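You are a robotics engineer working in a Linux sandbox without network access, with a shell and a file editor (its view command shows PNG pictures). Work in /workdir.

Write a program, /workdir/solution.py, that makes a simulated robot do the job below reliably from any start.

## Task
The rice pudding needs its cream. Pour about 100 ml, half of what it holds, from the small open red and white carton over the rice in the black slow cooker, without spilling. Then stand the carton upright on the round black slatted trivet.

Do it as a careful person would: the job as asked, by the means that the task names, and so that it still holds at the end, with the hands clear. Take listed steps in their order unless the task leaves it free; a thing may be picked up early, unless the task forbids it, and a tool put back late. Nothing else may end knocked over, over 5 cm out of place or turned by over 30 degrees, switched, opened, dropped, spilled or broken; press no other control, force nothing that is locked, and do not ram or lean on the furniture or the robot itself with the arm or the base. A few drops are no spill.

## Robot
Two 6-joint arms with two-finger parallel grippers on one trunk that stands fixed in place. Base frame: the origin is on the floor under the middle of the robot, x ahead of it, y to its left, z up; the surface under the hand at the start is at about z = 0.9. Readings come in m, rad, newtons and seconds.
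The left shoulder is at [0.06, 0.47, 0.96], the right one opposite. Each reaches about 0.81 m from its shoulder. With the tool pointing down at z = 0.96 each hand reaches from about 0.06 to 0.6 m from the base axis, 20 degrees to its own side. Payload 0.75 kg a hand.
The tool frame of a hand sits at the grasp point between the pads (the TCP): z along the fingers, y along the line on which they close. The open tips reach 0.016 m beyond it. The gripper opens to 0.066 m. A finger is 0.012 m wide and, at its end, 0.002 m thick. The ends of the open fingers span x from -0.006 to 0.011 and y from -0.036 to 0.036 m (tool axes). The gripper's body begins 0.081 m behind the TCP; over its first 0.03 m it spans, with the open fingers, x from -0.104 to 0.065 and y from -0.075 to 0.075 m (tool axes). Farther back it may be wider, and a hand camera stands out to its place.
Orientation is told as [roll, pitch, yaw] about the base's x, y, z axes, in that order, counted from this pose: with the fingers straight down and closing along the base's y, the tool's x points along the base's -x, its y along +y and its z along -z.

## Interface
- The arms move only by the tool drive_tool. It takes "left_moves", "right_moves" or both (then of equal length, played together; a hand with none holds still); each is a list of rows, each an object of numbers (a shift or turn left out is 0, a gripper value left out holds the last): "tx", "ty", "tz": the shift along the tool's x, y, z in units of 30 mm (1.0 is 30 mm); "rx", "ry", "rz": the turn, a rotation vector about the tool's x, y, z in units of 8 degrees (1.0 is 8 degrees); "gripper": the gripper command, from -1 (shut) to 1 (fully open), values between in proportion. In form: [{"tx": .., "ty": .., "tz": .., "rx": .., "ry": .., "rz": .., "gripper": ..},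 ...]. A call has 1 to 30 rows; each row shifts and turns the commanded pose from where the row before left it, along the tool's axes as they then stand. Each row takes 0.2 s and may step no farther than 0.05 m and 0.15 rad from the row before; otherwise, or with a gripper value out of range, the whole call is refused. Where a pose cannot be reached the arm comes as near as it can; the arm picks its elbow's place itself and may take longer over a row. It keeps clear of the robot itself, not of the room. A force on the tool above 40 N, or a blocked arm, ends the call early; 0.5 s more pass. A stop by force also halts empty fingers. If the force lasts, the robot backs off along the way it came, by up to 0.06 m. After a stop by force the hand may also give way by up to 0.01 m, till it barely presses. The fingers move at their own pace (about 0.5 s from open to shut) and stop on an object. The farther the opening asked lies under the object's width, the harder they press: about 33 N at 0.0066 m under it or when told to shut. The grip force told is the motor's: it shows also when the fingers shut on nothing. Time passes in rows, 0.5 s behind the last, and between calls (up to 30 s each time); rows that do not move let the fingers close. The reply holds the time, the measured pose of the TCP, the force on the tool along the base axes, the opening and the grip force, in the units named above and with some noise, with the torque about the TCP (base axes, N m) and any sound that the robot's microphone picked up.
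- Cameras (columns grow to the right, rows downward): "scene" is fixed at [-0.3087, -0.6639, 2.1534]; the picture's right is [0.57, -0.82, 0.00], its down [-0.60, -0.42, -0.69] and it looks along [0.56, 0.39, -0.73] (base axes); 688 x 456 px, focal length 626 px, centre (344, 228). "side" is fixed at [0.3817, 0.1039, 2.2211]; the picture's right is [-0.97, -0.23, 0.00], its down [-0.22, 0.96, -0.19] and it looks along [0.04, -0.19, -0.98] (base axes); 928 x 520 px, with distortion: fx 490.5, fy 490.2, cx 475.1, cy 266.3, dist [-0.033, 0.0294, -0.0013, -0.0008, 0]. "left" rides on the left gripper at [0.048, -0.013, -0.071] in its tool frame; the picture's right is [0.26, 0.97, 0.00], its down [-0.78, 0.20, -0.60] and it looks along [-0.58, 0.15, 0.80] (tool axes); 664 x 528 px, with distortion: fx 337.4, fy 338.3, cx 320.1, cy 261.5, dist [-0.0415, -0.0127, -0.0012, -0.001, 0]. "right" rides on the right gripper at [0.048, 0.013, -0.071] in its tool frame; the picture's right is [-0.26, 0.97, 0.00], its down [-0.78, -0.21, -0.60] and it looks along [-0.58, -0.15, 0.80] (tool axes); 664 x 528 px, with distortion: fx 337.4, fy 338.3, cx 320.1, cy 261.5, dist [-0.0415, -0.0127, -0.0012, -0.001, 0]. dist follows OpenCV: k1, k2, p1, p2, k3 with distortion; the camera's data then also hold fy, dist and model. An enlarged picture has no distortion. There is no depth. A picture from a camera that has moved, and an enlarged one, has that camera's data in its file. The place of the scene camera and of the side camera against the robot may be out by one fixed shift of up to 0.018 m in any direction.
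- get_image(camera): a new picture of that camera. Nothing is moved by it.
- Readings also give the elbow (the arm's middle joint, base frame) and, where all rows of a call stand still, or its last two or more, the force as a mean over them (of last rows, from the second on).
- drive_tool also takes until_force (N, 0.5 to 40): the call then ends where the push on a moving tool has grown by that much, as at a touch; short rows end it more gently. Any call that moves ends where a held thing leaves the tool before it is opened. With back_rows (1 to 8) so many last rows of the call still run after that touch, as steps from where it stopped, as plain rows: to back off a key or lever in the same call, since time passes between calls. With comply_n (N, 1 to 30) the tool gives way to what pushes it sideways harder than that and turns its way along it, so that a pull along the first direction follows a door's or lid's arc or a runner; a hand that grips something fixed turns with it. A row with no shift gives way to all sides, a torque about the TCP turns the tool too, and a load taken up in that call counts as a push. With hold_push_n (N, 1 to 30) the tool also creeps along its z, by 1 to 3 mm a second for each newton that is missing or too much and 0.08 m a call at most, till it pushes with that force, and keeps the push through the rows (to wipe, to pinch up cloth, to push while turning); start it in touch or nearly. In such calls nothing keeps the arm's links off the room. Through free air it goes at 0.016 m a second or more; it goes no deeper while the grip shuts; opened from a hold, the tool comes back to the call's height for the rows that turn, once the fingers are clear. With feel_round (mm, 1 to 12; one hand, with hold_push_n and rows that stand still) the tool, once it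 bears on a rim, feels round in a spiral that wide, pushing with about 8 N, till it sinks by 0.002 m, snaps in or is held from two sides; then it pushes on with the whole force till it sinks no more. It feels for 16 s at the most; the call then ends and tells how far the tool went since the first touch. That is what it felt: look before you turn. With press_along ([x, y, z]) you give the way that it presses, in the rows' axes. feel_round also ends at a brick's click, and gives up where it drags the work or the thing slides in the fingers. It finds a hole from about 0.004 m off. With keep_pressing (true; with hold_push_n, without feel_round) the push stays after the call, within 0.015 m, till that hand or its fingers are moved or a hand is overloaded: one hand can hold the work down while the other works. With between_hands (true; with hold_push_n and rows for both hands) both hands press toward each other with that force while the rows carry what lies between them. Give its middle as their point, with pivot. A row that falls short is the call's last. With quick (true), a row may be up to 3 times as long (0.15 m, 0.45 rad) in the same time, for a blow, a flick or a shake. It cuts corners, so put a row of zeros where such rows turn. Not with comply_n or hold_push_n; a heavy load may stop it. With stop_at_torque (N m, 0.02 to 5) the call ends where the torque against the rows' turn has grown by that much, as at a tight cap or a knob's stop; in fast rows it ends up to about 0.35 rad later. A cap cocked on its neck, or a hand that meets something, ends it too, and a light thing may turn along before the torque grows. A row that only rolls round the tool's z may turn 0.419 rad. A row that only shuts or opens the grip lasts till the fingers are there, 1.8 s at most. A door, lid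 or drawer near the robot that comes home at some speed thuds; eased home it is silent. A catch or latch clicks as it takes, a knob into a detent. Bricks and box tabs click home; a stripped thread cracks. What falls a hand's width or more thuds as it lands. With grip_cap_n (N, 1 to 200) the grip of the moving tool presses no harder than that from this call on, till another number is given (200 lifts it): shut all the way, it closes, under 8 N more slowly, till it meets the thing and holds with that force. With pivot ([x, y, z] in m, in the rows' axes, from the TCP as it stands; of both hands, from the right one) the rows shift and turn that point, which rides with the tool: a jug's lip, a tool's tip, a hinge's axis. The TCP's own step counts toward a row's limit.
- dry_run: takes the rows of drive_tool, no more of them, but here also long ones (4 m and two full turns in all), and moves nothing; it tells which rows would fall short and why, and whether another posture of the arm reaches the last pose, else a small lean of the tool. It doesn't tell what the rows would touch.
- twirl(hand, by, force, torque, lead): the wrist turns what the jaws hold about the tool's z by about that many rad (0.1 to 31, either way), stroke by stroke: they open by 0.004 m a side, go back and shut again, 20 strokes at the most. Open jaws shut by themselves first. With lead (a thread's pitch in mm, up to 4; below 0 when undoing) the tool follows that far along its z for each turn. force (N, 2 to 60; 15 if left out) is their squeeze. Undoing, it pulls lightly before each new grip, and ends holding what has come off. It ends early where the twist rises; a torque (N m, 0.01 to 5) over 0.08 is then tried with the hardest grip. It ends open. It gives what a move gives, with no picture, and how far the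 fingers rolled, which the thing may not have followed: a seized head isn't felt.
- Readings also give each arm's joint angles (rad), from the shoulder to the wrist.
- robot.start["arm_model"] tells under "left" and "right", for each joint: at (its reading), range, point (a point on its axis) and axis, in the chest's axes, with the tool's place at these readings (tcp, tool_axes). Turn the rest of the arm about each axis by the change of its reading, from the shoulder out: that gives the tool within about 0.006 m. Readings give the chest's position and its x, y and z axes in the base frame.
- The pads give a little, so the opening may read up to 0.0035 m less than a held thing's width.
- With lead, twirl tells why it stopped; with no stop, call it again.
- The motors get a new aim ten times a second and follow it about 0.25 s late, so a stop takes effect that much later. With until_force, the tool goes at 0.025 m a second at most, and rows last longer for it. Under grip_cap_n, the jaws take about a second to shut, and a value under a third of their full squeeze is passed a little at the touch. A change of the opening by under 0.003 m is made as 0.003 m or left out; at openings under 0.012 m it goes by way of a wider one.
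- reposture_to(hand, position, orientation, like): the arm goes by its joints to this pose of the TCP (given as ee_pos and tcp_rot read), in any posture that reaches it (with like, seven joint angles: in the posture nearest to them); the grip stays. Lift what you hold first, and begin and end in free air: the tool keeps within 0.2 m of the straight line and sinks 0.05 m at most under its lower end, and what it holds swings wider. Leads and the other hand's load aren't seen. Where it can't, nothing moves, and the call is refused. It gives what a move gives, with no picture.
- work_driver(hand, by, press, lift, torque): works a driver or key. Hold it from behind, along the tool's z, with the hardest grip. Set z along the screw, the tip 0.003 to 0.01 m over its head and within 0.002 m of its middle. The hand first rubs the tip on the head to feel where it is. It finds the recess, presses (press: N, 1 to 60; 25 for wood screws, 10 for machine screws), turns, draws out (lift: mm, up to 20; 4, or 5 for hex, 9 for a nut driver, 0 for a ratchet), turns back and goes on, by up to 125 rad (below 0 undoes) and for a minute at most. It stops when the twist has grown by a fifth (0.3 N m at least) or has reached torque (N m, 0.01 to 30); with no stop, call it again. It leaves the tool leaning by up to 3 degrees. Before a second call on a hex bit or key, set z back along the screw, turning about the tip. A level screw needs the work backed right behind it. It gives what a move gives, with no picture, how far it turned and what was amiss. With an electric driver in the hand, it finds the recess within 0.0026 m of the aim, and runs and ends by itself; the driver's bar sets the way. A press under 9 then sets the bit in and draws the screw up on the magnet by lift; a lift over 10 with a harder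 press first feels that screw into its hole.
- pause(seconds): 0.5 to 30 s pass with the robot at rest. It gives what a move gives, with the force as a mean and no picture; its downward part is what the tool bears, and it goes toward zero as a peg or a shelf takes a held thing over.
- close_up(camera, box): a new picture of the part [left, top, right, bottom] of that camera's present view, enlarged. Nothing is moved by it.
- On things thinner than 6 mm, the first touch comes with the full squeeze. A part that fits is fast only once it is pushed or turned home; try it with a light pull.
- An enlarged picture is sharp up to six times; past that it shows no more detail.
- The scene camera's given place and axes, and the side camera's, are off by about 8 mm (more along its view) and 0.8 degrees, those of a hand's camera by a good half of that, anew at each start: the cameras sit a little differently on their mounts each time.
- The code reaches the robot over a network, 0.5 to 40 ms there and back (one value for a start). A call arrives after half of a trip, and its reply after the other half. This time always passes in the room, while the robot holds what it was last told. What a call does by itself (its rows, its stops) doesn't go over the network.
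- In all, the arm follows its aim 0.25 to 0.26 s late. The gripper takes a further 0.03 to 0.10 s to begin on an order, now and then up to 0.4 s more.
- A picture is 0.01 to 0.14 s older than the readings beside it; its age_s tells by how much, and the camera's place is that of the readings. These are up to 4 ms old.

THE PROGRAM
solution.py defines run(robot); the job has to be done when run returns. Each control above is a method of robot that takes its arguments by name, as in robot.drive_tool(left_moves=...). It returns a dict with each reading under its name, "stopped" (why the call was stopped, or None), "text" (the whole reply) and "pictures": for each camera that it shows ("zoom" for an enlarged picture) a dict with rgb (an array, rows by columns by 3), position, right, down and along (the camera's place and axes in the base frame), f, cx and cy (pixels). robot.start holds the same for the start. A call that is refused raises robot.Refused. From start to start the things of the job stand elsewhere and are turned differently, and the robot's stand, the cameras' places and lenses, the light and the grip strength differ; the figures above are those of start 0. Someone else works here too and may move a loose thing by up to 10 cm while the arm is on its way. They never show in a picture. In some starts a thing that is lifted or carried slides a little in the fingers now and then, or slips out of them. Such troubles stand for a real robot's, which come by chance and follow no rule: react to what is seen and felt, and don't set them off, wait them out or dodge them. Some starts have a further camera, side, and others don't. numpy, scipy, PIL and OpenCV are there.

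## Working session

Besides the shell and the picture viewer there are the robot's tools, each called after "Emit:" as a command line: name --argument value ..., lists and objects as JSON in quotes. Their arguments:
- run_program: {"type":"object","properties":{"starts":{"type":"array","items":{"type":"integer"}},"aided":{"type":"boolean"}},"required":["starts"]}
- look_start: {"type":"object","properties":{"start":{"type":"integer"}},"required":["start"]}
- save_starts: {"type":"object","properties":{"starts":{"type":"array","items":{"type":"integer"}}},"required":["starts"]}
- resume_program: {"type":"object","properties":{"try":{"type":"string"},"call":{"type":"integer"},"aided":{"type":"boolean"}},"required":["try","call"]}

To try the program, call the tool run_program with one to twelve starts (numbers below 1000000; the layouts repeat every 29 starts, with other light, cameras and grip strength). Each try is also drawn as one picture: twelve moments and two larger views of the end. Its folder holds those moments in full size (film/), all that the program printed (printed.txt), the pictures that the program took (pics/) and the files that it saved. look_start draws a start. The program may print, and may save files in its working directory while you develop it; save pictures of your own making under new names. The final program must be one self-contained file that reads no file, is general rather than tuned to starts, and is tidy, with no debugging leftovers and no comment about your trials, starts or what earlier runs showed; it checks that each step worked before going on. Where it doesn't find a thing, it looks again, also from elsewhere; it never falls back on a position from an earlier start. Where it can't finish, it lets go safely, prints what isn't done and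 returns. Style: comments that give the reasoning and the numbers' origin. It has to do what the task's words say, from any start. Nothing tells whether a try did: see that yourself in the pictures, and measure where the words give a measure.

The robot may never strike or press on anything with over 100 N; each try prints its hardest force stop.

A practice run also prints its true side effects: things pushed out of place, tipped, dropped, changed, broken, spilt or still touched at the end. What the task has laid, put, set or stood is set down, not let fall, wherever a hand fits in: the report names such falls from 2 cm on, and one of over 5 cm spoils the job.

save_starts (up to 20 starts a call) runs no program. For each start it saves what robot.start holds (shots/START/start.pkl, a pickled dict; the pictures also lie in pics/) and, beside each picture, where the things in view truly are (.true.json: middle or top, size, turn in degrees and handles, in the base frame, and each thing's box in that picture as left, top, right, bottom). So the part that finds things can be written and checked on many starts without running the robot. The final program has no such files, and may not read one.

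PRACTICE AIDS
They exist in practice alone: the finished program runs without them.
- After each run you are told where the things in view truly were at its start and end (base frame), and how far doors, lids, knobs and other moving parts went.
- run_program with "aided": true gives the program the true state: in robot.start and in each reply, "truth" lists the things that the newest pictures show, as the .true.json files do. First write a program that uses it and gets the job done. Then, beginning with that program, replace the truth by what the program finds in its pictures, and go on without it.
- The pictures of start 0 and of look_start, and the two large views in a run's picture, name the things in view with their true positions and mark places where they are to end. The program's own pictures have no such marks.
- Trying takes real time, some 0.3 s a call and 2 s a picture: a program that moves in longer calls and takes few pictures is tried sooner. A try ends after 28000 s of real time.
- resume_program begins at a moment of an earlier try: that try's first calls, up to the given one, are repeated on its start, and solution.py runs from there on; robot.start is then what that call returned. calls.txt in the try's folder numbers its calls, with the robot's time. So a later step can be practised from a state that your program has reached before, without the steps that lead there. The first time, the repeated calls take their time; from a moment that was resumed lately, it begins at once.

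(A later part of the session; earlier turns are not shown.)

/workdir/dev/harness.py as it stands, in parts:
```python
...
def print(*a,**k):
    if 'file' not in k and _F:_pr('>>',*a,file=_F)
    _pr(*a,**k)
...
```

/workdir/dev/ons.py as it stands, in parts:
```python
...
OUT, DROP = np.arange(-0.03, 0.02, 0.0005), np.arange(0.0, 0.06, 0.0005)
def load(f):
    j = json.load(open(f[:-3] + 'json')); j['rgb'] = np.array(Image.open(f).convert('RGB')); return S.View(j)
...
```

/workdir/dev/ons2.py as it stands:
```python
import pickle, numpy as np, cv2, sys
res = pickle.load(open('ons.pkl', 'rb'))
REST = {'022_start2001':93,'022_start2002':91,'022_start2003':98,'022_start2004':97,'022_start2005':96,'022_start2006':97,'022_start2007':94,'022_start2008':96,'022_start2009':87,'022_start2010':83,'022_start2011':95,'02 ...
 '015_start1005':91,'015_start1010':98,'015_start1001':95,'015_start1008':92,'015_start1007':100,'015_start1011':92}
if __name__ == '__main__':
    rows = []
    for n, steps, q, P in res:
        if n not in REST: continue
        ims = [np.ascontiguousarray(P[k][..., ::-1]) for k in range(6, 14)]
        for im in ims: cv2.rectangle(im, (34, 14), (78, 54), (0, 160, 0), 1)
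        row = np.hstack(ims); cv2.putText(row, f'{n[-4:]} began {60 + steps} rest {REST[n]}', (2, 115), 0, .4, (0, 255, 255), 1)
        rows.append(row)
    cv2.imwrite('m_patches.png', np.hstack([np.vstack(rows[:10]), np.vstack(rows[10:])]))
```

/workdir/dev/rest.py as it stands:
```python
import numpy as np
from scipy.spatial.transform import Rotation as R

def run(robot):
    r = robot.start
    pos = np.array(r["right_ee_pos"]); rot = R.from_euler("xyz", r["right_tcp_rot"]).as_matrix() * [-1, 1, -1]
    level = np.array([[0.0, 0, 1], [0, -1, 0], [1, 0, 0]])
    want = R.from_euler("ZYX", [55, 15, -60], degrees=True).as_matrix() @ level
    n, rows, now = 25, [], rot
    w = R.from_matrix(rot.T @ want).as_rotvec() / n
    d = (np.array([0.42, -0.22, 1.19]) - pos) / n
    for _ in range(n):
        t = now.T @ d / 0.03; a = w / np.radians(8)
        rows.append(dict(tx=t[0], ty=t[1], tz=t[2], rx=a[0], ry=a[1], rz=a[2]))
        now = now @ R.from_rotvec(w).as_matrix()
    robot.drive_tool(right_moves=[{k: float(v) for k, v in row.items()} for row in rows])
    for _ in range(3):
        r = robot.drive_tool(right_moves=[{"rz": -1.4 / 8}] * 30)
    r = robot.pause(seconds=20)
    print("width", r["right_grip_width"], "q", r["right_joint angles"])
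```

```bash
cd /workdir && for s in 051_start6008:79 052_start6011:89 052_start6017:136 052_start6018:85; do d=${s%%:*}; c=${s##*:}; echo "== $d call $c"; sed -n "$((c-6)),$((c+2))p" runs/$d/calls.txt | cut -c1-140; cat runs/$d/printed.txt | head -20; done; cp dev/rest.py solution.py
```

```text
== 051_start6008 call 79
73 87.6 s get_image
74 88.9 s drive_tool
75 92.4 s pause
76 92.4 s get_image
77 93.7 s drive_tool
78 98.2 s drive_tool
79 103.5 s drive_tool
80 103.5 s get_image
81 104.2 s get_image
Done.
== 052_start6011 call 89
83 94.7 s get_image
84 96.0 s drive_tool
85 99.5 s pause
86 99.5 s get_image
87 100.8 s drive_tool
88 105.8 s drive_tool
89 111.1 s drive_tool
90 111.2 s get_image
91 112.0 s get_image
Done.
== 052_start6017 call 136
130 165.1 s get_image
131 166.4 s drive_tool
132 169.9 s pause
133 170.0 s get_image
134 171.3 s drive_tool
135 176.2 s drive_tool
136 181.6 s drive_tool
137 181.6 s get_image
138 182.4 s get_image
While pouring the cream: the carton has slid in the right hand.
While pouring the cream: the right arm stopped: stopped in row 3 (right hand): the held thing left the tool; the commanded pose is now the measured one.
While clearing the hands: the carton is not in the right hand.
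Done.
== 052_start6018 call 85
79 92.3 s get_image
80 93.6 s drive_tool
81 97.1 s pause
82 97.2 s get_image
83 98.5 s drive_tool
84 103.4 s drive_tool
85 108.8 s drive_tool
86 108.8 s get_image
87 109.5 s get_image
Done.
```

Emit:
resume_program --try "051_start6008" --call 79

```text
start 6008: the program ran to its end; ended at 149 s after 5 calls; force stops 0; side effects: cream carton tipped; spilled 101 ml or g; cream carton is still touched; something was spilt; picture: runs/053_start6008/film.png
truly, at the start (base frame, m): heavy cream carton middle [0.39, -0.05, 0.966], turned -90.0 degrees; stoneware crock middle [0.75, -0.35, 1.008], turned -90.0 degrees; trivet middle [0.352, 0.137, 0.909], turned -164.0 degrees; lid middle [0.33, -0.25, 0.905], turned -90.0 degrees; stoneware jug middle [0.62, -0.556, 0.993], turned 94.0 degrees; measuring cup middle [0.62, 0.54, 0.926], turned -15.0 degrees; slow cooker dial middle [0.603, -0.35, 0.943], turned to 0.0 degrees (shut 0.0, open 180.0); spoon middle [0.61, 0.42, 0.909], turned 10.0 degrees; cinnamon sugar jar middle [0.594, -0.23, 0.981], turned -90.0 degrees; top drawer middle [0.495, 0.475, 0.778], slid to 0.0 (shut 0.0, open 0.465)
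truly, at the end (base frame, m): heavy cream carton middle [0.431, -0.185, 1.223], turned -126.0 degrees; stoneware crock middle [0.75, -0.35, 1.008], turned -90.0 degrees; trivet middle [0.352, 0.137, 0.909], turned -164.0 degrees; cinnamon sugar jar middle [0.594, -0.23, 0.981], turned -90.0 degrees; lid middle [0.33, -0.25, 0.905], turned -90.0 degrees; salt shaker middle [0.566, -0.094, 0.935], turned -90.0 degrees; wooden spoon middle [0.703, -0.29, 1.042], turned -5.0 degrees; slow cooker dial middle [0.603, -0.35, 0.943], turned to 0.0 degrees (shut 0.0, open 180.0); mesh strainer middle [0.57, 0.059, 1.018], turned -38.0 degrees; mixing bowl middle [0.611, 0.026, 0.974], turned -90.0 degrees; measuring cup middle [0.62, 0.54, 0.926], turned -15.0 degrees; spoon middle [0.61, 0.42, 0.909], turned 10.0 degrees; cork stopper middle [0.747, -0.061, 0.974], turned -60.0 degrees; top drawer middle [0.495, 0.475, 0.778], slid to 0.0 (shut 0.0, open 0.465); slow cooker middle [0.749, -0.35, 0.983], turned -90.0 degrees; spice jar middle [0.747, -0.061, 0.937], turned -60.0 degrees
truly, parts that move: slow cooker dial turns from 0 (shut) to 180 (open) degrees: 0 at the start, 0 to 0 on the way, 0 at the end; top drawer slides from 0 (shut) to 465 (open) mm: 0 at the start, 0 to 0 on the way, 0 at the end; clear jar wire bail turns from 0 (shut) to 104 (open) degrees: 104 at the start, 104 to 104 on the way, 104 at the end
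width 0.0535 q [0.372, -0.323, 0.0, 1.948, 1.192, 0.609, -1.412]
```

Emit:
resume_program --try "052_start6011" --call 89

```text
start 6011: the program ran to its end; ended at 157 s after 5 calls; force stops 0; side effects: cream carton tipped; spilled 80 ml or g; cream carton is still touched; something was spilt; picture: runs/054_start6011/film.png
truly, at the start (base frame, m): heavy cream carton middle [0.39, -0.05, 0.966], turned -90.0 degrees; stoneware crock middle [0.75, -0.35, 1.008], turned -90.0 degrees; trivet middle [0.353, 0.205, 0.909], turned -81.0 degrees; lid middle [0.33, -0.25, 0.905], turned -90.0 degrees; stoneware jug middle [0.62, -0.556, 0.993], turned 94.0 degrees; measuring cup middle [0.62, 0.54, 0.926], turned -15.0 degrees; slow cooker dial middle [0.603, -0.35, 0.943], turned to 0.0 degrees (shut 0.0, open 180.0); cinnamon sugar jar middle [0.594, -0.23, 0.981], turned -90.0 degrees; spoon middle [0.61, 0.42, 0.909], turned 10.0 degrees; top drawer middle [0.495, 0.475, 0.778], slid to 0.0 (shut 0.0, open 0.465)
truly, at the end (base frame, m): heavy cream carton middle [0.425, -0.202, 1.228], turned -128.0 degrees; stoneware crock middle [0.75, -0.35, 1.008], turned -90.0 degrees; trivet middle [0.353, 0.205, 0.909], turned -81.0 degrees; cinnamon sugar jar middle [0.594, -0.23, 0.981], turned -90.0 degrees; lid middle [0.33, -0.25, 0.905], turned -90.0 degrees; wooden spoon middle [0.703, -0.29, 1.042], turned -5.0 degrees; salt shaker middle [0.566, -0.094, 0.935], turned -90.0 degrees; slow cooker dial middle [0.603, -0.35, 0.943], turned to 0.0 degrees (shut 0.0, open 180.0); mesh strainer middle [0.57, 0.059, 1.018], turned -38.0 degrees; measuring cup middle [0.62, 0.54, 0.926], turned -15.0 degrees; mixing bowl middle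 [0.611, 0.026, 0.974], turned -90.0 degrees; spoon middle [0.61, 0.42, 0.909], turned 10.0 degrees; top drawer middle [0.495, 0.475, 0.778], slid to 0.0 (shut 0.0, open 0.465); cork stopper middle [0.747, -0.061, 0.974], turned -60.0 degrees; slow cooker middle [0.749, -0.35, 0.983], turned -90.0 degrees; stoneware jug middle [0.62, -0.556, 0.993], turned 94.0 degrees
truly, parts that move: slow cooker dial turns from 0 (shut) to 180 (open) degrees: 0 at the start, 0 to 0 on the way, 0 at the end; top drawer slides from 0 (shut) to 465 (open) mm: 0 at the start, 0 to 0 on the way, 0 at the end; clear jar wire bail turns from 0 (shut) to 104 (open) degrees: 104 at the start, 104 to 104 on the way, 104 at the end
width 0.0536 q [0.368, -0.325, 0.0, 1.957, 1.208, 0.613, -1.429]
```

Emit:
resume_program --try "052_start6018" --call 85

```text
start 6018: the program ran to its end; ended at 155 s after 5 calls; force stops 0; side effects: cream carton tipped; spilled 106 ml or g; cream carton is still touched; something was spilt; picture: runs/055_start6018/film.png
truly, at the start (base frame, m): heavy cream carton middle [0.39, -0.05, 0.966], turned -90.0 degrees; stoneware crock middle [0.75, -0.35, 1.008], turned -90.0 degrees; trivet middle [0.348, 0.213, 0.909], turned 157.0 degrees; lid middle [0.33, -0.25, 0.905], turned -90.0 degrees; stoneware jug middle [0.62, -0.556, 0.993], turned 94.0 degrees; measuring cup middle [0.62, 0.54, 0.926], turned -15.0 degrees; slow cooker dial middle [0.603, -0.35, 0.943], turned to 0.0 degrees (shut 0.0, open 180.0); cinnamon sugar jar middle [0.594, -0.23, 0.981], turned -90.0 degrees; spoon middle [0.61, 0.42, 0.909], turned 10.0 degrees; top drawer middle [0.495, 0.475, 0.778], slid to 0.0 (shut 0.0, open 0.465)
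truly, at the end (base frame, m): heavy cream carton middle [0.43, -0.184, 1.232], turned -127.0 degrees; stoneware crock middle [0.75, -0.35, 1.008], turned -90.0 degrees; trivet middle [0.348, 0.213, 0.909], turned 157.0 degrees; cinnamon sugar jar middle [0.594, -0.23, 0.981], turned -90.0 degrees; lid middle [0.33, -0.25, 0.905], turned -90.0 degrees; salt shaker middle [0.566, -0.094, 0.935], turned -90.0 degrees; wooden spoon middle [0.703, -0.29, 1.042], turned -5.0 degrees; slow cooker dial middle [0.603, -0.35, 0.943], turned to 0.0 degrees (shut 0.0, open 180.0); mesh strainer middle [0.57, 0.059, 1.018], turned -38.0 degrees; mixing bowl middle [0.611, 0.026, 0.974], turned -90.0 degrees; measuring cup middle [0.62, 0.54, 0.926], turned -15.0 degrees; cork stopper middle [0.747, -0.061, 0.974], turned -60.0 degrees; spoon middle [0.61, 0.42, 0.909], turned 10.0 degrees; top drawer middle [0.495, 0.475, 0.778], slid to 0.0 (shut 0.0, open 0.465); slow cooker middle [0.749, -0.35, 0.983], turned -90.0 degrees; stoneware jug middle [0.62, -0.556, 0.993], turned 94.0 degrees
truly, parts that move: slow cooker dial turns from 0 (shut) to 180 (open) degrees: 0 at the start, 0 to 0 on the way, 0 at the end; top drawer slides from 0 (shut) to 465 (open) mm: 0 at the start, 0 to 0 on the way, 0 at the end; clear jar wire bail turns from 0 (shut) to 104 (open) degrees: 104 at the start, 104 to 104 on the way, 104 at the end
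width 0.0534 q [0.367, -0.326, 0.0, 1.955, 1.203, 0.614, -1.419]
```

Emit:
resume_program --try "052_start6017" --call 136

```text
start 6017: the program ran to its end; ended at 227 s after 5 calls; force stops 0; side effects: cream carton tipped; spilled 93 ml or g; cream carton is still touched; something was spilt; picture: runs/056_start6017/film.png
truly, at the start (base frame, m): heavy cream carton middle [0.39, -0.05, 0.966], turned -90.0 degrees; stoneware crock middle [0.75, -0.35, 1.008], turned -90.0 degrees; trivet middle [0.353, 0.283, 0.909], turned 115.0 degrees; lid middle [0.33, -0.25, 0.905], turned -90.0 degrees; stoneware jug middle [0.62, -0.556, 0.993], turned 94.0 degrees; measuring cup middle [0.62, 0.54, 0.926], turned -15.0 degrees; slow cooker dial middle [0.603, -0.35, 0.943], turned to 0.0 degrees (shut 0.0, open 180.0); cinnamon sugar jar middle [0.594, -0.23, 0.981], turned -90.0 degrees; spoon middle [0.61, 0.42, 0.909], turned 10.0 degrees; top drawer middle [0.495, 0.475, 0.778], slid to 0.0 (shut 0.0, open 0.465)
truly, at the end (base frame, m): heavy cream carton middle [0.426, -0.198, 1.229], turned -131.0 degrees; stoneware crock middle [0.75, -0.35, 1.008], turned -90.0 degrees; trivet middle [0.353, 0.283, 0.909], turned 115.0 degrees; cinnamon sugar jar middle [0.594, -0.23, 0.981], turned -90.0 degrees; lid middle [0.33, -0.25, 0.905], turned -90.0 degrees; wooden spoon middle [0.703, -0.29, 1.042], turned -5.0 degrees; salt shaker middle [0.566, -0.094, 0.935], turned -90.0 degrees; slow cooker dial middle [0.603, -0.35, 0.943], turned to 0.0 degrees (shut 0.0, open 180.0); mesh strainer middle [0.57, 0.059, 1.018], turned -38.0 degrees; measuring cup middle [0.62, 0.54, 0.926], turned -15.0 degrees; mixing bowl middle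 [0.611, 0.026, 0.974], turned -90.0 degrees; spoon middle [0.61, 0.42, 0.909], turned 10.0 degrees; top drawer middle [0.495, 0.475, 0.778], slid to 0.0 (shut 0.0, open 0.465); cork stopper middle [0.747, -0.061, 0.974], turned -60.0 degrees; slow cooker middle [0.749, -0.35, 0.983], turned -90.0 degrees; stoneware jug middle [0.62, -0.556, 0.993], turned 94.0 degrees
truly, parts that move: slow cooker dial turns from 0 (shut) to 180 (open) degrees: 0 at the start, 0 to 0 on the way, 0 at the end; top drawer slides from 0 (shut) to 465 (open) mm: 0 at the start, 0 to 0 on the way, 0 at the end; clear jar wire bail turns from 0 (shut) to 104 (open) degrees: 104 at the start, 104 to 104 on the way, 104 at the end
width 0.0536 q [0.367, -0.321, 0.0, 1.946, 1.203, 0.614, -1.419]
```

```bash
cd /workdir && cp dev/final_v8.py solution.py && cmp solution.py dev/final_v8.py && echo restored; grep -n "def " solution.py | sed -n 1,140p; ls dev; ls runs/052_start6011 runs/052_start6011/pics | head -100
```

```text
restored
46:def turn(vector):
50:def turn_vector(matrix):
54:def unit(v):
58:def frame(position=(0, 0, 0), axes=np.eye(3)):
64:def upright(position, yaw=0.0):
68:def heading(direction):
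72:def tilt(pose):
76:def apart(a, b):
81:def carried(pose, points):
85:def hand(position, azimuth, pitch, roll=0.0):
91:def grid(*axes):
95:def ring(radius, z, n):
101:def segment(a, b, n):
106:def joined(edges):
115:    def __init__(self, picture, correction=np.eye(4)):
124:    def project(self, points):
134:    def sees(self, points):
138:    def pixels_per_m(self, point):
141:    def sample(self, image, points):
146:    def steps(self, points, tangents, blur):
159:    def plan(self, around, reach, cell):
166:def climb(score, x, spread, rounds=8, tries=300):
178:def support(steps, half):
184:def disc_mean(image, inner, outer):
191:def best_of(points, scores):
196:def sift(score, guesses):
201:def fit_fingers(views, opening):
206:    def score(shifts, blur):
215:def flange_edge(eye, n):
222:def carton_edges(eye):
248:def fit_carton(view, guess, slack=0.012):
258:    def pose():
265:        def score(guesses):
277:def best_fit(view, guesses):
281:def follow_slide(view, tool, held):
294:    def score(slides, blur):
311:def carton_colours(view, feet):
324:def find_carton(view, around, reach):
331:def rice_plan(view, middle, reach):
343:def find_rice(view, around, reach):
352:def rice_share(view, middle):
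359:def find_trivet(view, around, reach, least=0.14):
378:        def score_rim(shifts):
387:def find_handle(view, trivet, behind):
399:def below_lip(view, carton):
425:    def __init__(self, robot, side):
441:    def read(self, name):
444:    def joints(self):
447:    def read_pose(self):
450:    def chain(self, angles):
460:    def true_pose(self, readings):
463:    def pose(self):
466:    def carton(self):
469:    def reaches(self, place):
472:    def solve(self, pose, readings):
483:    def drive(self, path):
501:    def move(self, *poses, speed=0.15, spin=25.0):
516:    def swing(self, pose):
529:    def allow_for_lag(self):
533:    def grip(self, command, **options):
536:    def let_go(self):
540:    def snap(self):
547:    def view(self, shot):
552:    def note_fingers(self, picture):
557:    def learn_offsets(self, readings, carton, level):
567:        def misfit(offsets):
580:def eased(seconds):
594:def fixed_views(robot):
600:def look_down_at(arm, place):
607:def search(arm, finder):
609:    def views():
619:def locate_rice(arm):
636:def locate_trivet(arm):
642:def sight_carton(arm, expected):
657:def locate_carton(arm, places):
678:def facing(carton, azimuth):
683:def rise(arm):
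691:def line_up(arm, carton):
718:def check_hold(arm, fresh=False):
733:def check_grip(arm):
743:def standing(arm, foot, azimuth):
755:def pick_up(arm, carton):
769:def centre_on(arm, carton, azimuth):
789:def set_down(arm, foot, azimuth):
812:def make_safe(arm):
841:def pouring_way(arm, rice):
854:def roll_to(arm, wanted, rate=12):
862:def tip_till_it_runs(arm):
884:def tip_on(arm, end):
901:def hand_over_spot(trivet):
906:def place_on(trivet, handle):
922:    def __init__(self, robot):
931:    def pour(self):
961:    def hand_over(self):
976:    def take_lookout(self):
987:    def watch(self, carton):
1006:    def carry_over(self):
1027:    def stand_on_trivet(self):
1049:def attempt(action, doing, robot):
1058:def run(robot):
1062:    def clear_hands():
a.png
audit.py
b.png
ba.pkl
base.py
base2.py
cand.py
centre_test.py
chk22.py
chk37.py
common.py
cposes.pkl
dump.py
ed.py
exp.py
f4.py
fake.py
fake2.py
fake3.py
final_v4.py
final_v6.py
final_v7.py
final_v8.py
fing.py
fing2.py
fing3.py
fing4.py
ft.py
harness.py
herr.py
hf.py
kin.py
lag.py
lg.sh
lk.py
m_022_end.png
m_022_mid.png
m_037.png
m_045.png
m_051.png
m_052.png
m_4005.png
m_4005b.png
m_5008.png
m_onset22.png
m_onset37.png
m_patches.png
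m_r5008.png
m_rice9.png
m_rset.png
mem.py
mk.sh
mk2.sh
mv.py
nofixed.py
nopour.py
off.pkl
on22.py
on37.py
ons.pkl
ons.py
ons2.py
ons3.py
ons4.py
p1.png
p6.png
p9.png
parts
parts_v1
parts_v2
parts_v3
parts_v4
parts_v5
parts_v6
parts_v7
parts_v8
peek.py
pw.py
r5008.py
rc.py
rel.py
rel2.py
rest.py
rice10.py
rice9.py
rimdrop.py
rset.pkl
rset.py
rset2.py
rset3.py
rset4.py
rset5.py
rset6.py
rset7.py
rset8.py
slides.py
t1.py
t2.py
t3.py
t4.py
tc.py
tc2.py
tc3.py
tc4.py
tc5.py
tcal.py
tj.py
tobs.py
tr.py
ts.pkl
ts.py
ts2.py
vis.py
wet.py
runs/052_start6011:
calls.txt
film
film.png
pics
printed.txt
solution.py

runs/052_start6011/pics:
000_left.json
000_left.png
000_right.json
000_right.png
000_scene.json
000_scene.png
000_side.json
000_side.png
004_right.json
004_right.png
006_right.json
006_right.png
007_scene.json
007_scene.png
009_right.json
009_right.png
012_right.json
012_right.png
014_right.json
014_right.png
017_right.json
017_right.png
021_right.json
021_right.png
023_right.json
023_right.png
025_right.json
025_right.png
028_right.json
028_right.png
030_right.json
030_right.png
034_right.json
034_right.png
037_right.json
037_right.png
039_right.json
039_right.png
041_right.json
041_right.png
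043_right.json
043_right.png
046_right.json
046_right.png
048_right.json
048_right.png
050_right.json
050_right.png
052_right.json
052_right.png
055_right.json
055_right.png
057_right.json
057_right.png
059_right.json
059_right.png
061_right.json
061_right.png
064_right.json
064_right.png
066_right.json
066_right.png
068_right.json
068_right.png
070_right.json
070_right.png
073_right.json
073_right.png
075_right.json
075_right.png
077_right.json
077_right.png
079_right.json
079_right.png
082_right.json
082_right.png
084_right.json
084_right.png
086_right.json
086_right.png
088_right.json
088_right.png
091_right.json
091_right.png
093_right.json
093_right.png
097_right.json
097_right.png
101_right.json
101_right.png
106_scene.json
```

```bash
cd /workdir && cat dev/ons.py; grep -n -i "PORTION\|ONSET" solution.py
```

```text
"""Cut rectified under-lip patches from the saved pour pictures of every try."""
import sys, glob, json, pickle, numpy as np, cv2
from multiprocessing import Pool
sys.path.insert(0, '/workdir/dev')
import final_v4 as S
from PIL import Image
cv2.setNumThreads(1)
OUT, DROP = np.arange(-0.03, 0.02, 0.0005), np.arange(0.0, 0.06, 0.0005)
def load(f):
    j = json.load(open(f[:-3] + 'json')); j['rgb'] = np.array(Image.open(f).convert('RGB')); return S.View(j)
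def one(d):
    calls = [l.split() for l in open(d + '/calls.txt') if l[0].isdigit()]
    kinds = [c[3] for c in calls]
    if 'pause' not in kinds: return None
    p = kinds.index('pause'); i = p - 1
    while kinds[i] == 'get_image' and kinds[i - 1] == 'drive_tool' and float(calls[i][1]) - float(calls[i - 2][1]) < 2.6: i -= 2
    steps = (p - 1 - i) // 2
    pics = sorted(f for f in glob.glob(d + '/pics/*.png') if not f.split('/')[-1].startswith('000'))
    n72 = sum(k == 'get_image' for k in kinds[:i + 1]) - 1
    cam_in_tool = S.frame([0.048, 0.013, -0.071], np.linalg.qr(np.eye(3))[0] @ np.array([[-0.26, 0.97, 0], [-0.78, -0.21, -0.60], [-0.58, -0.15, 0.80]]).T)
    u, _, vt = np.linalg.svd(cam_in_tool[:3, :3]); cam_in_tool[:3, :3] = u @ vt
    v = load(pics[n72]); cam = S.frame(v.eye, v.axes); tool = cam @ np.linalg.inv(cam_in_tool)
    guesses = [tool @ S.frame([dx, dy, 0]) @ np.linalg.inv(S.GRIP) for dx in (0.005, -0.005, -0.015) for dy in (-0.004, 0.004)]
    carton, q = max((S.fit_carton(v, g, 0.008) for g in guesses), key=lambda f: f[1])
    rel = np.linalg.inv(cam) @ carton
    patches = []
    for k in range(0, 16):
        v = load(pics[n72 + k]); c = S.frame(v.eye, v.axes) @ rel
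        axis = c[:3, 2]; down = S.unit(axis * axis[2] - S.UP)
        lip = S.carried(c, S.UP * S.SPOUT_TOP) + S.SPOUT_RADIUS * down
        out, drop = np.meshgrid(OUT, DROP)
        patches.append(v.sample(v.rgb, lip + out[..., None] * axis + drop[..., None] * down).astype(np.uint8))
    return d.split('/')[-1], steps, q, np.array(patches)
if __name__ == '__main__':
    dirs = sorted(sum((glob.glob(f'/workdir/runs/{r}_start*') for r in sys.argv[2:]), []))
    with Pool(3) as pool: res = [r for r in pool.map(one, dirs) if r]
    pickle.dump(res, open(sys.argv[1], 'wb'))
    print(' '.join(f'{n[-4:]}:{s}/{q:.2f}' for n, s, q, _ in res))
831:PORTION = 10.7  # degrees from where the cream runs until 100 ml are out; measured, 8 ml a degree
925:        # begun anew goes to the first one's tilt and lets out no second portion.
951:                self.last_tilt = tip_till_it_runs(arm) + PORTION
```

```bash
cd /workdir && sed -n 1,45p solution.py; echo ......; sed -n 395,425p solution.py; echo ......; sed -n 825,1095p solution.py
```

```text
"""Pour half of the cream carton over the rice in the slow cooker, then stand it on the trivet.

Only the right arm reaches the cooker and only the left arm is sure to reach the trivet, so the
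right hand pours and stands the carton on the counter between them, and the left hand takes it on.

Lengths are in m and angles in degrees unless they are joint angles (rad). Poses are 4 x 4 matrices
in the base frame. The sizes of things and fingers were measured in the hand cameras' pictures.
"""
import itertools

import cv2
import numpy as np
from scipy.linalg import block_diag
from scipy.optimize import least_squares
from scipy.spatial.transform import Rotation

UP = np.array([0.0, 0.0, 1.0])
COUNTER = 0.9

# The carton's frame stands at the middle of its foot. Its walls bulge, and folded flaps on
# the two y faces make the flat top a little oblong. The spout is in the middle of the top.
BODY, BULGE, TOP, TOP_HALF = 0.0265, 0.002, 0.1205, np.array([0.0269, 0.0284, 0.0])
SPOUT_RADIUS, SPOUT_TOP = 0.0102, 0.133

RICE_RADIUS, RICE_LEVEL = 0.067, 0.945
RICE_CELL = 0.002  # of the plans that it is looked for in: a grain's width
TRIVET_RADIUS, TRIVET_RIM, TRIVET_TOP, SLAT_PITCH = 0.09, 0.0085, 0.918, 0.0205

# Straight edges of a finger in tool axes, y counted outward from its pad: the tip, the three
# long edges that leave it, and two sides of the window in its inner face.
FINGER_EDGES = np.array([
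    [[0.0096, 0.0000, 0.0150], [-0.0005, 0.0000, 0.0151]],
    [[-0.0005, 0.0000, 0.0151], [-0.0232, 0.0062, -0.0491]],
    [[0.0090, -0.0009, 0.0193], [0.0190, 0.0221, -0.0320]],
    [[0.0096, 0.0000, 0.0150], [0.0194, 0.0056, -0.0372]],
    [[0.0033, 0.0018, -0.0034], [-0.0145, 0.0068, -0.0523]],
    [[0.0033, 0.0018, -0.0034], [0.0106, 0.0059, -0.0415]]])


class Trouble(Exception):
    """A step did not work."""


# ---------------------------------------------------------------------------------- geometry

......
    rooted = patches[points[..., 0] > behind]
    return points[np.isin(patches, rooted[rooted > 0])]


def below_lip(view, carton):
    """Which 0.5 mm squares are light in a window some 0.02 m wide just under the lip of the tipped carton.
    The crock behind is black, and the carton's top, being red, is dark in green."""
    axis = carton[:3, 2]
    down = unit(axis * axis[2] - UP)
    lip = carried(carton, UP * SPOUT_TOP) + SPOUT_RADIUS * down
    out, drop = np.meshgrid(np.arange(-0.013, 0.009, 0.0005), np.arange(0.007, 0.027, 0.0005))
    light = view.sample(view.rgb, lip + out[..., None] * axis + drop[..., None] * down)[..., 1] > 90
    return cv2.morphologyEx(light.astype(np.uint8), cv2.MORPH_OPEN, np.ones((3, 3))) > 0  # drops thin glints


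# -------------------------------------------------------------------------------------- arms

class Arm:
    """One arm, worked in true poses.

    The joints read a few degrees wrong, which puts the hand 1 to 2 cm and several degrees off.
    `offsets` (true less read angle) are learnt from sightings of the carton, which is known to
    stand upright. `lead` is added to the command to make up for what the soft joints lag.
    """

    JOINTS = [0, 1, 3, 4, 5, 6]  # of the seven that are listed, the third is fixed
    # Measured as command less reading (rad): each joint trails by SAG, and by FRICTION the way it turns.
    SAG = np.array([0.0, -0.009, -0.003, 0.006, 0.0, -0.003])
    FRICTION = np.array([0.0, 0.011, 0.007, 0.003, 0.003, 0.003])

    def __init__(self, robot, side):
......
    set_down(arm, foot, azimuth)


# ------------------------------------------------------------------------------------- pouring

DRY_TILT = 60  # a carton filled to four fifths would just begin to run here
PORTION = 10.7  # degrees from where the cream runs until 100 ml are out; measured, 8 ml a degree

# The way in over the cooker: how far short of and left of the pouring place, the height, the
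# azimuth against the arm's bearing, the pitch and the roll. The carton's lowest corner clears the
# rim (1.085) by 25 mm. The tool ends nearly level and a little to the right, which keeps the elbow
# bent: stretched, the arm takes its own friction for a collision.
WAY_OVER = [(0.26, 0.03, 1.21, 15, 22, 15), (0.14, 0.02, 1.21, 2, 18, 40),
            (0.07, 0.01, 1.195, -6, 13, 55), (0.0, 0.0, 1.18, -10, 10, DRY_TILT)]


def pouring_way(arm, rice):
    """Tool poses from before the cooker to the one that pours. The stream falls about 0.025 m
    beyond the lip, and is aimed at the near half of the rice."""
    bearing = heading(rice - arm.points[0])
    outward = upright(0, bearing)
    landing = rice + carried(outward, np.array([-0.035, 0, 0]))
    throw = carried(hand(0, bearing + WAY_OVER[-1][3], WAY_OVER[-1][4], 88) @ arm.held, UP * (SPOUT_TOP + 0.025))
    slid_down = max(np.linalg.inv(arm.held)[2, 3] - GRIP[2, 3], 0)
    place = np.r_[(landing - throw)[:2], slid_down]
    return [hand(place + carried(outward, np.array([-short, left, z])), bearing + azimuth, pitch, roll)
            for short, left, z, azimuth, pitch, roll in WAY_OVER]


def roll_to(arm, wanted, rate=12):
    """Tip the carton to this tilt with the last joint alone; the others would stick and slip."""
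    roll = np.zeros(6)
    for _ in range(4):
        roll[5] -= np.radians(wanted - tilt(arm.true_pose(arm.goal + roll) @ arm.held))
    arm.drive(arm.goal + np.outer(eased(abs(np.degrees(roll[5])) / rate), roll))


def tip_till_it_runs(arm):
    """The tilt at which the cream runs, which depends on how full the carton is.

    It begins in fits and starts, so what shows under the lip is summed from degree to degree. A glint
    covers under 10 mm2 and a stream about 80, so a sum of 120 takes more than a few drops. Only what
    was dark in the last dry picture counts, so nothing light behind the crock's rim can pass for cream.
    """
    roll_to(arm, 72, rate=5)  # with 200 ml it runs at 83
    dry, missing = below_lip(check_grip(arm), arm.carton()), 120
    for angle in range(73, 96):  # by 95, less than 100 ml can stay in
        roll_to(arm, angle)
        light = below_lip(check_hold(arm), arm.carton())
        area = (light & ~dry).sum() * 0.5 ** 2
        if area < 10:
            dry = light
        elif area < missing:
            missing -= area
        else:
            return angle - 1 + missing / area
    raise Trouble("no cream was seen to run")


def tip_on(arm, end):
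    """Go on to this tilt at about a degree a second, which keeps the stream thin, and let it run dry."""
    now = tilt(arm.carton())
    for angle in np.linspace(now, end, int(abs(end - now)) + 2)[1:]:
        roll_to(arm, angle)
        check_hold(arm)
    for _ in range(3):  # the stream dies down in 6 to 9 s
        arm.reading = arm.robot.pause(seconds=3)
        check_hold(arm)
        roll_to(arm, end)  # in case the carton has slid


# ------------------------------------------------------------------------------------- the job

HAND_OVER_X = 0.36  # 0.1 m in from the counter's edge


def hand_over_spot(trivet):
    """Where both arms reach the carton, and it stands 0.05 m clear of the trivet's rim."""
    return np.array([HAND_OVER_X, min(trivet[1] - 0.18, 0.0), COUNTER])


def place_on(trivet, handle):
    """Where on the trivet the carton goes.

    The trivet may overhang the counter's edge, and then tips under a load on the robot's side of its
    middle. So the aim is 0.01 m beyond that, and gives way only to clear the handle by 0.02 m.
    """
    steps = np.arange(-0.036, 0.037, 0.002)
    places = trivet + grid(steps, steps, [0])
    ahead, aside, _ = np.moveaxis(handle[::5] - places[:, None], -1, 0)
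    gap = np.hypot(np.maximum(ahead - TOP_HALF[1], 0), np.maximum(np.abs(aside) - 0.036, 0)).min(1, initial=0.02)
    return places[np.argmin(apart(places, trivet + [0.01, 0, 0]) - 5 * gap)]


class Job:
    """The two steps. Each can be begun anew after a mishap, with the hands empty."""

    def __init__(self, robot):
        self.right, self.left = Arm(robot, "right"), Arm(robot, "left")
        # A tilt leaves the same rest in the carton however often it is reached, so a pour that is
        # begun anew goes to the first one's tilt and lets out no second portion.
        self.last_tilt, self.poured = None, False
        self.trivet = self.handle = None
        # Where the right hand watches from: x, and how far right of the trivet. Each try takes the next.
        self.lookouts = itertools.cycle([(0.4, 0.33), (0.44, 0.31), (0.37, 0.35)])

    def pour(self):
        arm = self.right
        if self.poured:
            return
        shot, rice = locate_rice(arm)
        pick_up(arm, locate_carton(arm, search(arm, find_carton)))
        rice = find_rice(arm.view(shot), rice, 0.1)  # the same picture, now that the arm's offsets are known
        if rice is None:
            raise Trouble("the rice was not found again")
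        arm.move(frame(np.r_[arm.pose()[:2, 3], 1.13], arm.pose()[:3, :3]), pouring_way(arm, rice)[0])
        check_grip(arm)
        arm.allow_for_lag()
        way = pouring_way(arm, rice)
        try:
            arm.move(*way[1:3], speed=0.08, spin=15)
            if rice_share(check_grip(arm), rice) < 0.15:  # a finger hides up to two thirds of it
                raise Trouble("the rice is not under the spout")
            arm.allow_for_lag()
            arm.move(pouring_way(arm, rice)[-1], speed=0.05, spin=10)
            if self.last_tilt is None:
                self.last_tilt = tip_till_it_runs(arm) + PORTION
            tip_on(arm, self.last_tilt)
            self.poured = True
        finally:
            if arm.held is not None and tilt(arm.carton()) > DRY_TILT + 2:
                roll_to(arm, DRY_TILT)
            reach = apart(arm.pose()[:3, 3], arm.points[0])
            back = [pose for pose in way[:0:-1] if apart(pose[:3, 3], arm.points[0]) < reach - 0.02] + way[:1]
            arm.move(*(frame(UP * 0.01) @ pose for pose in back), speed=0.08, spin=15)

    def hand_over(self):
        """Stand the carton between the arms, turned so that each hand comes at a face. Returns its foot."""
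        arm = self.right
        for _ in range(3):
            check_hold(arm)
            spot = hand_over_spot(self.trivet)
            azimuth = heading(spot - arm.points[0]) + 14
            arm.move(*(standing(arm, np.r_[spot[:2], z], azimuth) for z in (1.0, CARRY_LEVEL)))
            # The trivet may have been moved meanwhile; where the arm hides it, the touch must tell.
            now = (find_trivet(view, self.trivet, 0.15) for view in fixed_views(arm.robot))
            self.trivet = next((place for place in now if place is not None), self.trivet)
            if self.trivet[1] - spot[1] > 0.15:
                return set_down(arm, spot, azimuth)[:3, 3]
        raise Trouble("no free place was found to hand the carton over")

    def take_lookout(self):
        """Post the right hand where it sees the trivet and the handle, before the left one hides them."""
        x, aside = next(self.lookouts)
        lookout = np.array([x, min(self.trivet[1] - aside, -0.13), 1.23])
        self.right.swing(hand(lookout, heading(self.trivet - lookout) - 6, 28, 15))
        view = self.right.view(self.right.snap())
        self.trivet = find_trivet(view, self.trivet, 0.15)
        if self.trivet is None:
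            raise Trouble("the right hand's camera does not see the trivet")
        self.handle = find_handle(view, self.trivet, HAND_OVER_X + 0.08)

    def watch(self, carton):
        """The carton's foot as the right hand's camera sees it, and whether that saw the trivet as well.
        One picture gives the way between them to 3 mm. The carton's given height settles its distance."""
        view = self.right.view(self.right.snap())
        trivet = find_trivet(view, self.trivet, 0.15)
        if trivet is None:  # half hidden, it still counts if its rim is just where it was
            trivet = find_trivet(view, self.trivet, 0.0, least=0.05)
            trivet = trivet if trivet is not None and apart(trivet, self.trivet) < 0.008 else None
        if trivet is not None:
            self.trivet = trivet
        # The two arms disagree by up to 0.03 m.
        shifts = grid([-0.02, 0, 0.02], [-0.02, 0, 0.02], [0])
        seen, quality = best_fit(view, [frame(shift) @ carton for shift in shifts])
        if quality < 0.42:
            raise Trouble("the right hand's camera does not see the carton")
        sight = carried(seen, UP * TOP / 2) - view.eye
        middle = view.eye + sight * (carton[2, 3] + TOP / 2 - view.eye[2]) / sight[2]
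        return middle - carton[:3, 2] * TOP / 2, trivet is not None

    def carry_over(self):
        """Bring the carton over its place on the trivet, and return that place. Its own camera is blind
        behind the carton, so the left hand is guided by the right one's."""
        arm = self.left
        for _ in range(6):
            check_hold(arm)
            carton = arm.carton()
            seen, trivet_seen = self.watch(carton)
            goal = place_on(self.trivet, self.handle)
            to_left = (carton[:3, 3] - seen) * [1, 1, 0]
            if trivet_seen and apart(goal, seen) < 0.006:
                return goal + to_left
            way = [(goal, 0)]
            if apart(goal, seen) > 0.025:  # a longer way leads round the handle, on the robot's side
                lane = min(goal[0], seen[0], self.handle[:, 0].min(initial=1) - 0.07)
                way = [([lane, seen[1], 0], heading(arm.pose()[:3, 2])), ([lane, goal[1], 0], 0), (goal, 0)]
            arm.move(*(standing(arm, np.r_[(place + to_left)[:2], CARRY_LEVEL], azimuth) for place, azimuth in way),
                     speed=0.08)
            arm.allow_for_lag()
        raise Trouble("the carton could not be brought over the trivet")

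    def stand_on_trivet(self):
        right, left = self.right, self.left
        if self.trivet is None:
            self.trivet = locate_trivet(left)
        if right.held is None:  # begun anew: the carton may be anywhere
            foot = next(search(left, find_carton), None)
            if foot is None or foot[1] < hand_over_spot(self.trivet)[1] - 0.05:
                pick_up(right, locate_carton(right, search(right, find_carton)))
            elif apart(foot, self.trivet) < TRIVET_RADIUS:
                foot[2] = TRIVET_TOP
        if right.held is not None:
            foot = self.hand_over()
        self.take_lookout()
        pick_up(left, locate_carton(left, itertools.chain([foot], search(left, find_carton))))
        carton = sight_carton(left, set_down(left, self.carry_over(), 0))
        if carton is None or tilt(carton) > 3.5:  # a tipped trivet leans by 8 degrees
            raise Trouble("the carton does not stand upright")
        foot, trivet_seen = self.watch(carton)
        if not trivet_seen or apart(foot, self.trivet) > 0.055:  # its foot would reach the rim
            raise Trouble("the carton was not seen standing well on the trivet")


def attempt(action, doing, robot):
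    try:
        action()
        return True
    except (Trouble, robot.Refused) as trouble:
        print(f"While {doing}: {trouble}.")
        return False


def run(robot):
    job = Job(robot)
    steps = [(job.pour, "pouring the cream"), (job.stand_on_trivet, "standing the carton on the trivet")]

    def clear_hands():
        make_safe(job.left)
        make_safe(job.right)

    for _ in range(12):  # the two steps, and ten more tries: a slippery carton may need many
        if attempt(*steps[0], robot):
            steps.pop(0)
            if not steps:
                return print("Done.")
        elif not any(attempt(clear_hands, "clearing the hands", robot) for _ in range(4)):
            break
    attempt(clear_hands, "clearing the hands", robot)
    print("Not done: " + " and ".join(name for _, name in steps) + ".")
```

```bash
cd /workdir && cat runs/052_start6011/calls.txt | sed -n 15,95p; cat dev/ons4.py; cat dev/ons3.py
```

```text
15 30.4 s drive_tool
16 32.4 s drive_tool
17 32.4 s get_image
18 34.7 s drive_tool
19 34.7 s get_image
20 36.0 s drive_tool
21 36.0 s get_image
22 41.4 s drive_tool
23 41.4 s get_image
24 45.7 s drive_tool
25 45.7 s get_image
26 48.4 s drive_tool
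27 52.8 s drive_tool
28 52.8 s get_image
29 54.1 s drive_tool
30 54.1 s get_image
31 55.5 s drive_tool
32 55.5 s get_image
33 56.8 s drive_tool
34 56.8 s get_image
35 58.1 s drive_tool
36 58.1 s get_image
37 59.4 s drive_tool
38 59.5 s get_image
39 60.7 s drive_tool
40 60.8 s get_image
41 62.0 s drive_tool
42 62.1 s get_image
43 63.4 s drive_tool
44 63.4 s get_image
45 64.7 s drive_tool
46 64.7 s get_image
47 66.0 s drive_tool
48 66.0 s get_image
49 67.6 s drive_tool
50 67.7 s get_image
51 68.9 s drive_tool
52 69.0 s get_image
53 70.2 s drive_tool
54 70.2 s get_image
55 71.5 s drive_tool
56 71.6 s get_image
57 72.8 s drive_tool
58 72.9 s get_image
59 74.2 s drive_tool
60 74.2 s get_image
61 75.5 s drive_tool
62 75.5 s get_image
63 76.8 s drive_tool
64 76.8 s get_image
65 78.1 s drive_tool
66 78.1 s get_image
67 79.4 s drive_tool
68 79.5 s get_image
69 80.7 s drive_tool
70 80.8 s get_image
71 82.2 s drive_tool
72 82.2 s get_image
73 83.5 s drive_tool
74 83.5 s get_image
75 84.8 s drive_tool
76 84.8 s get_image
77 86.1 s drive_tool
78 86.1 s get_image
79 89.8 s pause
80 89.8 s get_image
81 91.1 s drive_tool
82 94.7 s pause
83 94.7 s get_image
84 96.0 s drive_tool
85 99.5 s pause
86 99.5 s get_image
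87 100.8 s drive_tool
88 105.8 s drive_tool
89 111.1 s drive_tool
90 111.2 s get_image
91 112.0 s get_image
92 117.5 s drive_tool
93 117.5 s get_image
94 117.8 s get_image
95 119.1 s drive_tool
from ons3 import *
win = (-.013, .009, .007, .027)
M = {r[0]: light(r[3], *win) for r in res}
for floor in (5, 10, 15):
    for cap in (50, 60, 1000):
        for thr in (80, 100, 120):
            report(f'floor {floor} cap {cap} total {thr}', [cross(np.minimum(areas(M[r[0]], floor), cap), thr) for r in meas])
print()
for r in res[::3]:
    print(r[0], 60 + r[1], areas(M[r[0]], 1e-9).round().astype(int)[1:15], areas(M[r[0]], 10).round().astype(int)[6:15])
e = np.array([cross(np.minimum(areas(M[r[0]], 10), 60), 100) - (60 + r[1]) for r in res]); print(np.sort(e).round(1))
import pickle, numpy as np, cv2
from ons2 import REST, res
from ons import OUT, DROP
def light(P, o0, o1, d0, d1, thr=90, opening=3):
    m = []
    for p in P:
        l = (p[np.ix_((DROP >= d0 - 1e-9) & (DROP < d1 - 1e-9), (OUT >= o0 - 1e-9) & (OUT < o1 - 1e-9))][..., 1] > thr).astype(np.uint8)
        m.append(cv2.morphologyEx(l, cv2.MORPH_OPEN, np.ones((opening, opening))) > 0)
    return m
def areas(m, floor):
    dry, a = m[0], [0]
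    for l in m[1:]:
        x = (l & ~dry).sum() * .25
        if x < floor: dry, x = l, 0
        a.append(x)
    return np.array(a)
def cross(a, A):
    c = np.cumsum(a); k = np.argmax(c >= A)
    return 72 + k - 1 + (A - c[k - 1]) / (c[k] - c[k - 1])
meas = [r for r in res if r[0] in REST]
ideal = np.array([60 + s + 11.8 - (96 - REST[n]) / 8 for n, s, _, _ in meas])
def report(name, est):
    e = (np.array(est) - ideal) * 8
    print(f'{name:44s} sd {e.std():.1f} ml  range {e.min() - e.mean():+.0f}..{e.max() - e.mean():+.0f}  portion {-e.mean() / 8:.2f}')
if __name__ == '__main__':
    report('present', [60 + r[1] for r in meas]); report('fixed tilt', [82 for r in meas])
    for win in ((-.013, .009, .007, .027), (-.013, .012, .007, .035), (-.016, .012, .007, .04)):
        M = [light(r[3], *win) for r in meas]
        A = [areas(m, 1) for m in M]
        report(f'{win} first drop', [72 + np.argmax(a > 0) for a in A])
        for thr in (10, 20, 40, 60, 80, 120, 160):
            report(f'{win} cumulative {thr}', [cross(a, thr) for a in A])
    print('areas before the first drops, all tries:')
    for win in ((-.013, .009, .007, .027), (-.013, .012, .007, .035)):
        pre = []
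        for r in res:
            a = areas(light(r[3], *win), 1e-9); k = np.argmax(np.cumsum(a) >= 40)
            pre.append(a[:max(k - 2, 0)].sum())
        print(win, np.sort(pre)[-8:])
```

```bash
cd /workdir && timeout 550 python dev/ons.py dev/ons52.pkl 051 052 2>&1 | tail -3; cat > dev/on52.py <<'E'
import pickle, sys, numpy as np, cv2
sys.path.insert(0,'/workdir/dev')
from ons import OUT, DROP
res = pickle.load(open('/workdir/dev/ons52.pkl','rb'))
def light(P, o0=-.013, o1=.009, d0=.007, d1=.027, thr=90):
    return [cv2.morphologyEx((p[np.ix_((DROP >= d0 - 1e-9) & (DROP < d1 - 1e-9), (OUT >= o0 - 1e-9) & (OUT < o1 - 1e-9))][..., 1] > thr).astype(np.uint8), cv2.MORPH_OPEN, np.ones((3,3))) > 0 for p in P]
rows=[]
for n,s,q,P in res:
    m=light(P); dry=m[0]; a=[0]
    for l in m[1:]:
        x=(l&~dry).sum()*.25
        if x<10: dry=l
        a.append(int(x))
    print(n, s, round(q,2), a[4:])
    if n[-4:] in ('6008','6011','6017','6018','6012','6013'):
        r=np.hstack(list(P[4:])); r=np.ascontiguousarray(r); cv2.putText(r,n[-4:],(2,112),0,.5,(0,255,0),1); rows.append(r)
cv2.imwrite('/workdir/dev/m_on52.png', np.vstack(rows)[...,::-1])
E
python dev/on52.py
```

```text
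4005:22/0.54 5008:22/0.53 6001:22/0.52 6002:23/0.54 6003:23/0.51 6004:23/0.50 6005:22/0.54 6006:21/0.52 6007:22/0.52 6008:20/0.52 6009:22/0.51 6010:21/0.52 6011:25/0.52 6012:22/0.54 6013:23/0.54 6014:22/0.50 6015:21/0.53 6016:22/0.51 6017:25/0.54 6018:23/0.51 6019:23/0.53 6020:23/0.53 6021:22/0.53 6022:22/0.54
051_start4005 22 0.54 [0, 0, 0, 1, 0, 3, 65, 126, 129, 100, 94, 115]
051_start5008 22 0.53 [0, 0, 0, 0, 0, 20, 66, 130, 128, 117, 100, 135]
051_start6001 22 0.52 [0, 0, 0, 0, 0, 0, 30, 60, 87, 110, 85, 90]
051_start6002 23 0.54 [0, 0, 0, 0, 0, 0, 19, 66, 50, 89, 57, 53]
051_start6003 23 0.51 [0, 0, 0, 1, 0, 3, 33, 52, 110, 93, 74, 90]
051_start6004 23 0.5 [0, 0, 0, 0, 0, 36, 19, 52, 56, 67, 48, 32]
051_start6005 22 0.54 [0, 1, 0, 0, 0, 2, 51, 109, 103, 84, 107, 79]
051_start6006 21 0.52 [1, 0, 0, 0, 0, 19, 53, 94, 101, 81, 87, 94]
051_start6007 22 0.52 [0, 0, 0, 0, 0, 21, 90, 73, 72, 115, 89, 86]
051_start6008 20 0.52 [0, 0, 0, 0, 50, 139, 52, 74, 112, 127, 104, 141]
051_start6009 22 0.51 [0, 0, 0, 0, 0, 17, 64, 34, 91, 88, 90, 58]
051_start6010 21 0.52 [0, 0, 0, 0, 0, 24, 91, 89, 80, 86, 63, 62]
052_start6011 25 0.52 [0, 0, 0, 0, 0, 5, 36, 29, 22, 46, 31, 66]
052_start6012 22 0.54 [0, 0, 0, 0, 0, 62, 74, 54, 94, 81, 81, 85]
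052_start6013 23 0.54 [0, 0, 0, 0, 0, 0, 0, 31, 127, 73, 127, 108]
052_start6014 22 0.5 [0, 0, 0, 0, 0, 3, 75, 63, 88, 93, 78, 80]
052_start6015 21 0.53 [0, 0, 0, 0, 0, 18, 71, 93, 122, 97, 74, 116]
052_start6016 22 0.51 [0, 0, 0, 0, 0, 3, 18, 65, 81, 96, 93, 88]
052_start6017 25 0.54 [0, 0, 0, 0, 0, 0, 0, 1, 62, 36, 134, 117]
052_start6018 23 0.51 [0, 0, 0, 0, 0, 0, 0, 40, 86, 94, 168, 153]
052_start6019 23 0.53 [0, 0, 0, 0, 0, 1, 17, 60, 75, 82, 94, 70]
052_start6020 23 0.53 [0, 0, 0, 0, 0, 28, 12, 54, 29, 96, 35, 92]
052_start6021 22 0.53 [0, 1, 0, 0, 0, 0, 41, 46, 103, 86, 114, 120]
052_start6022 22 0.54 [0, 0, 0, 0, 0, 0, 80, 55, 91, 76, 106, 106]
```

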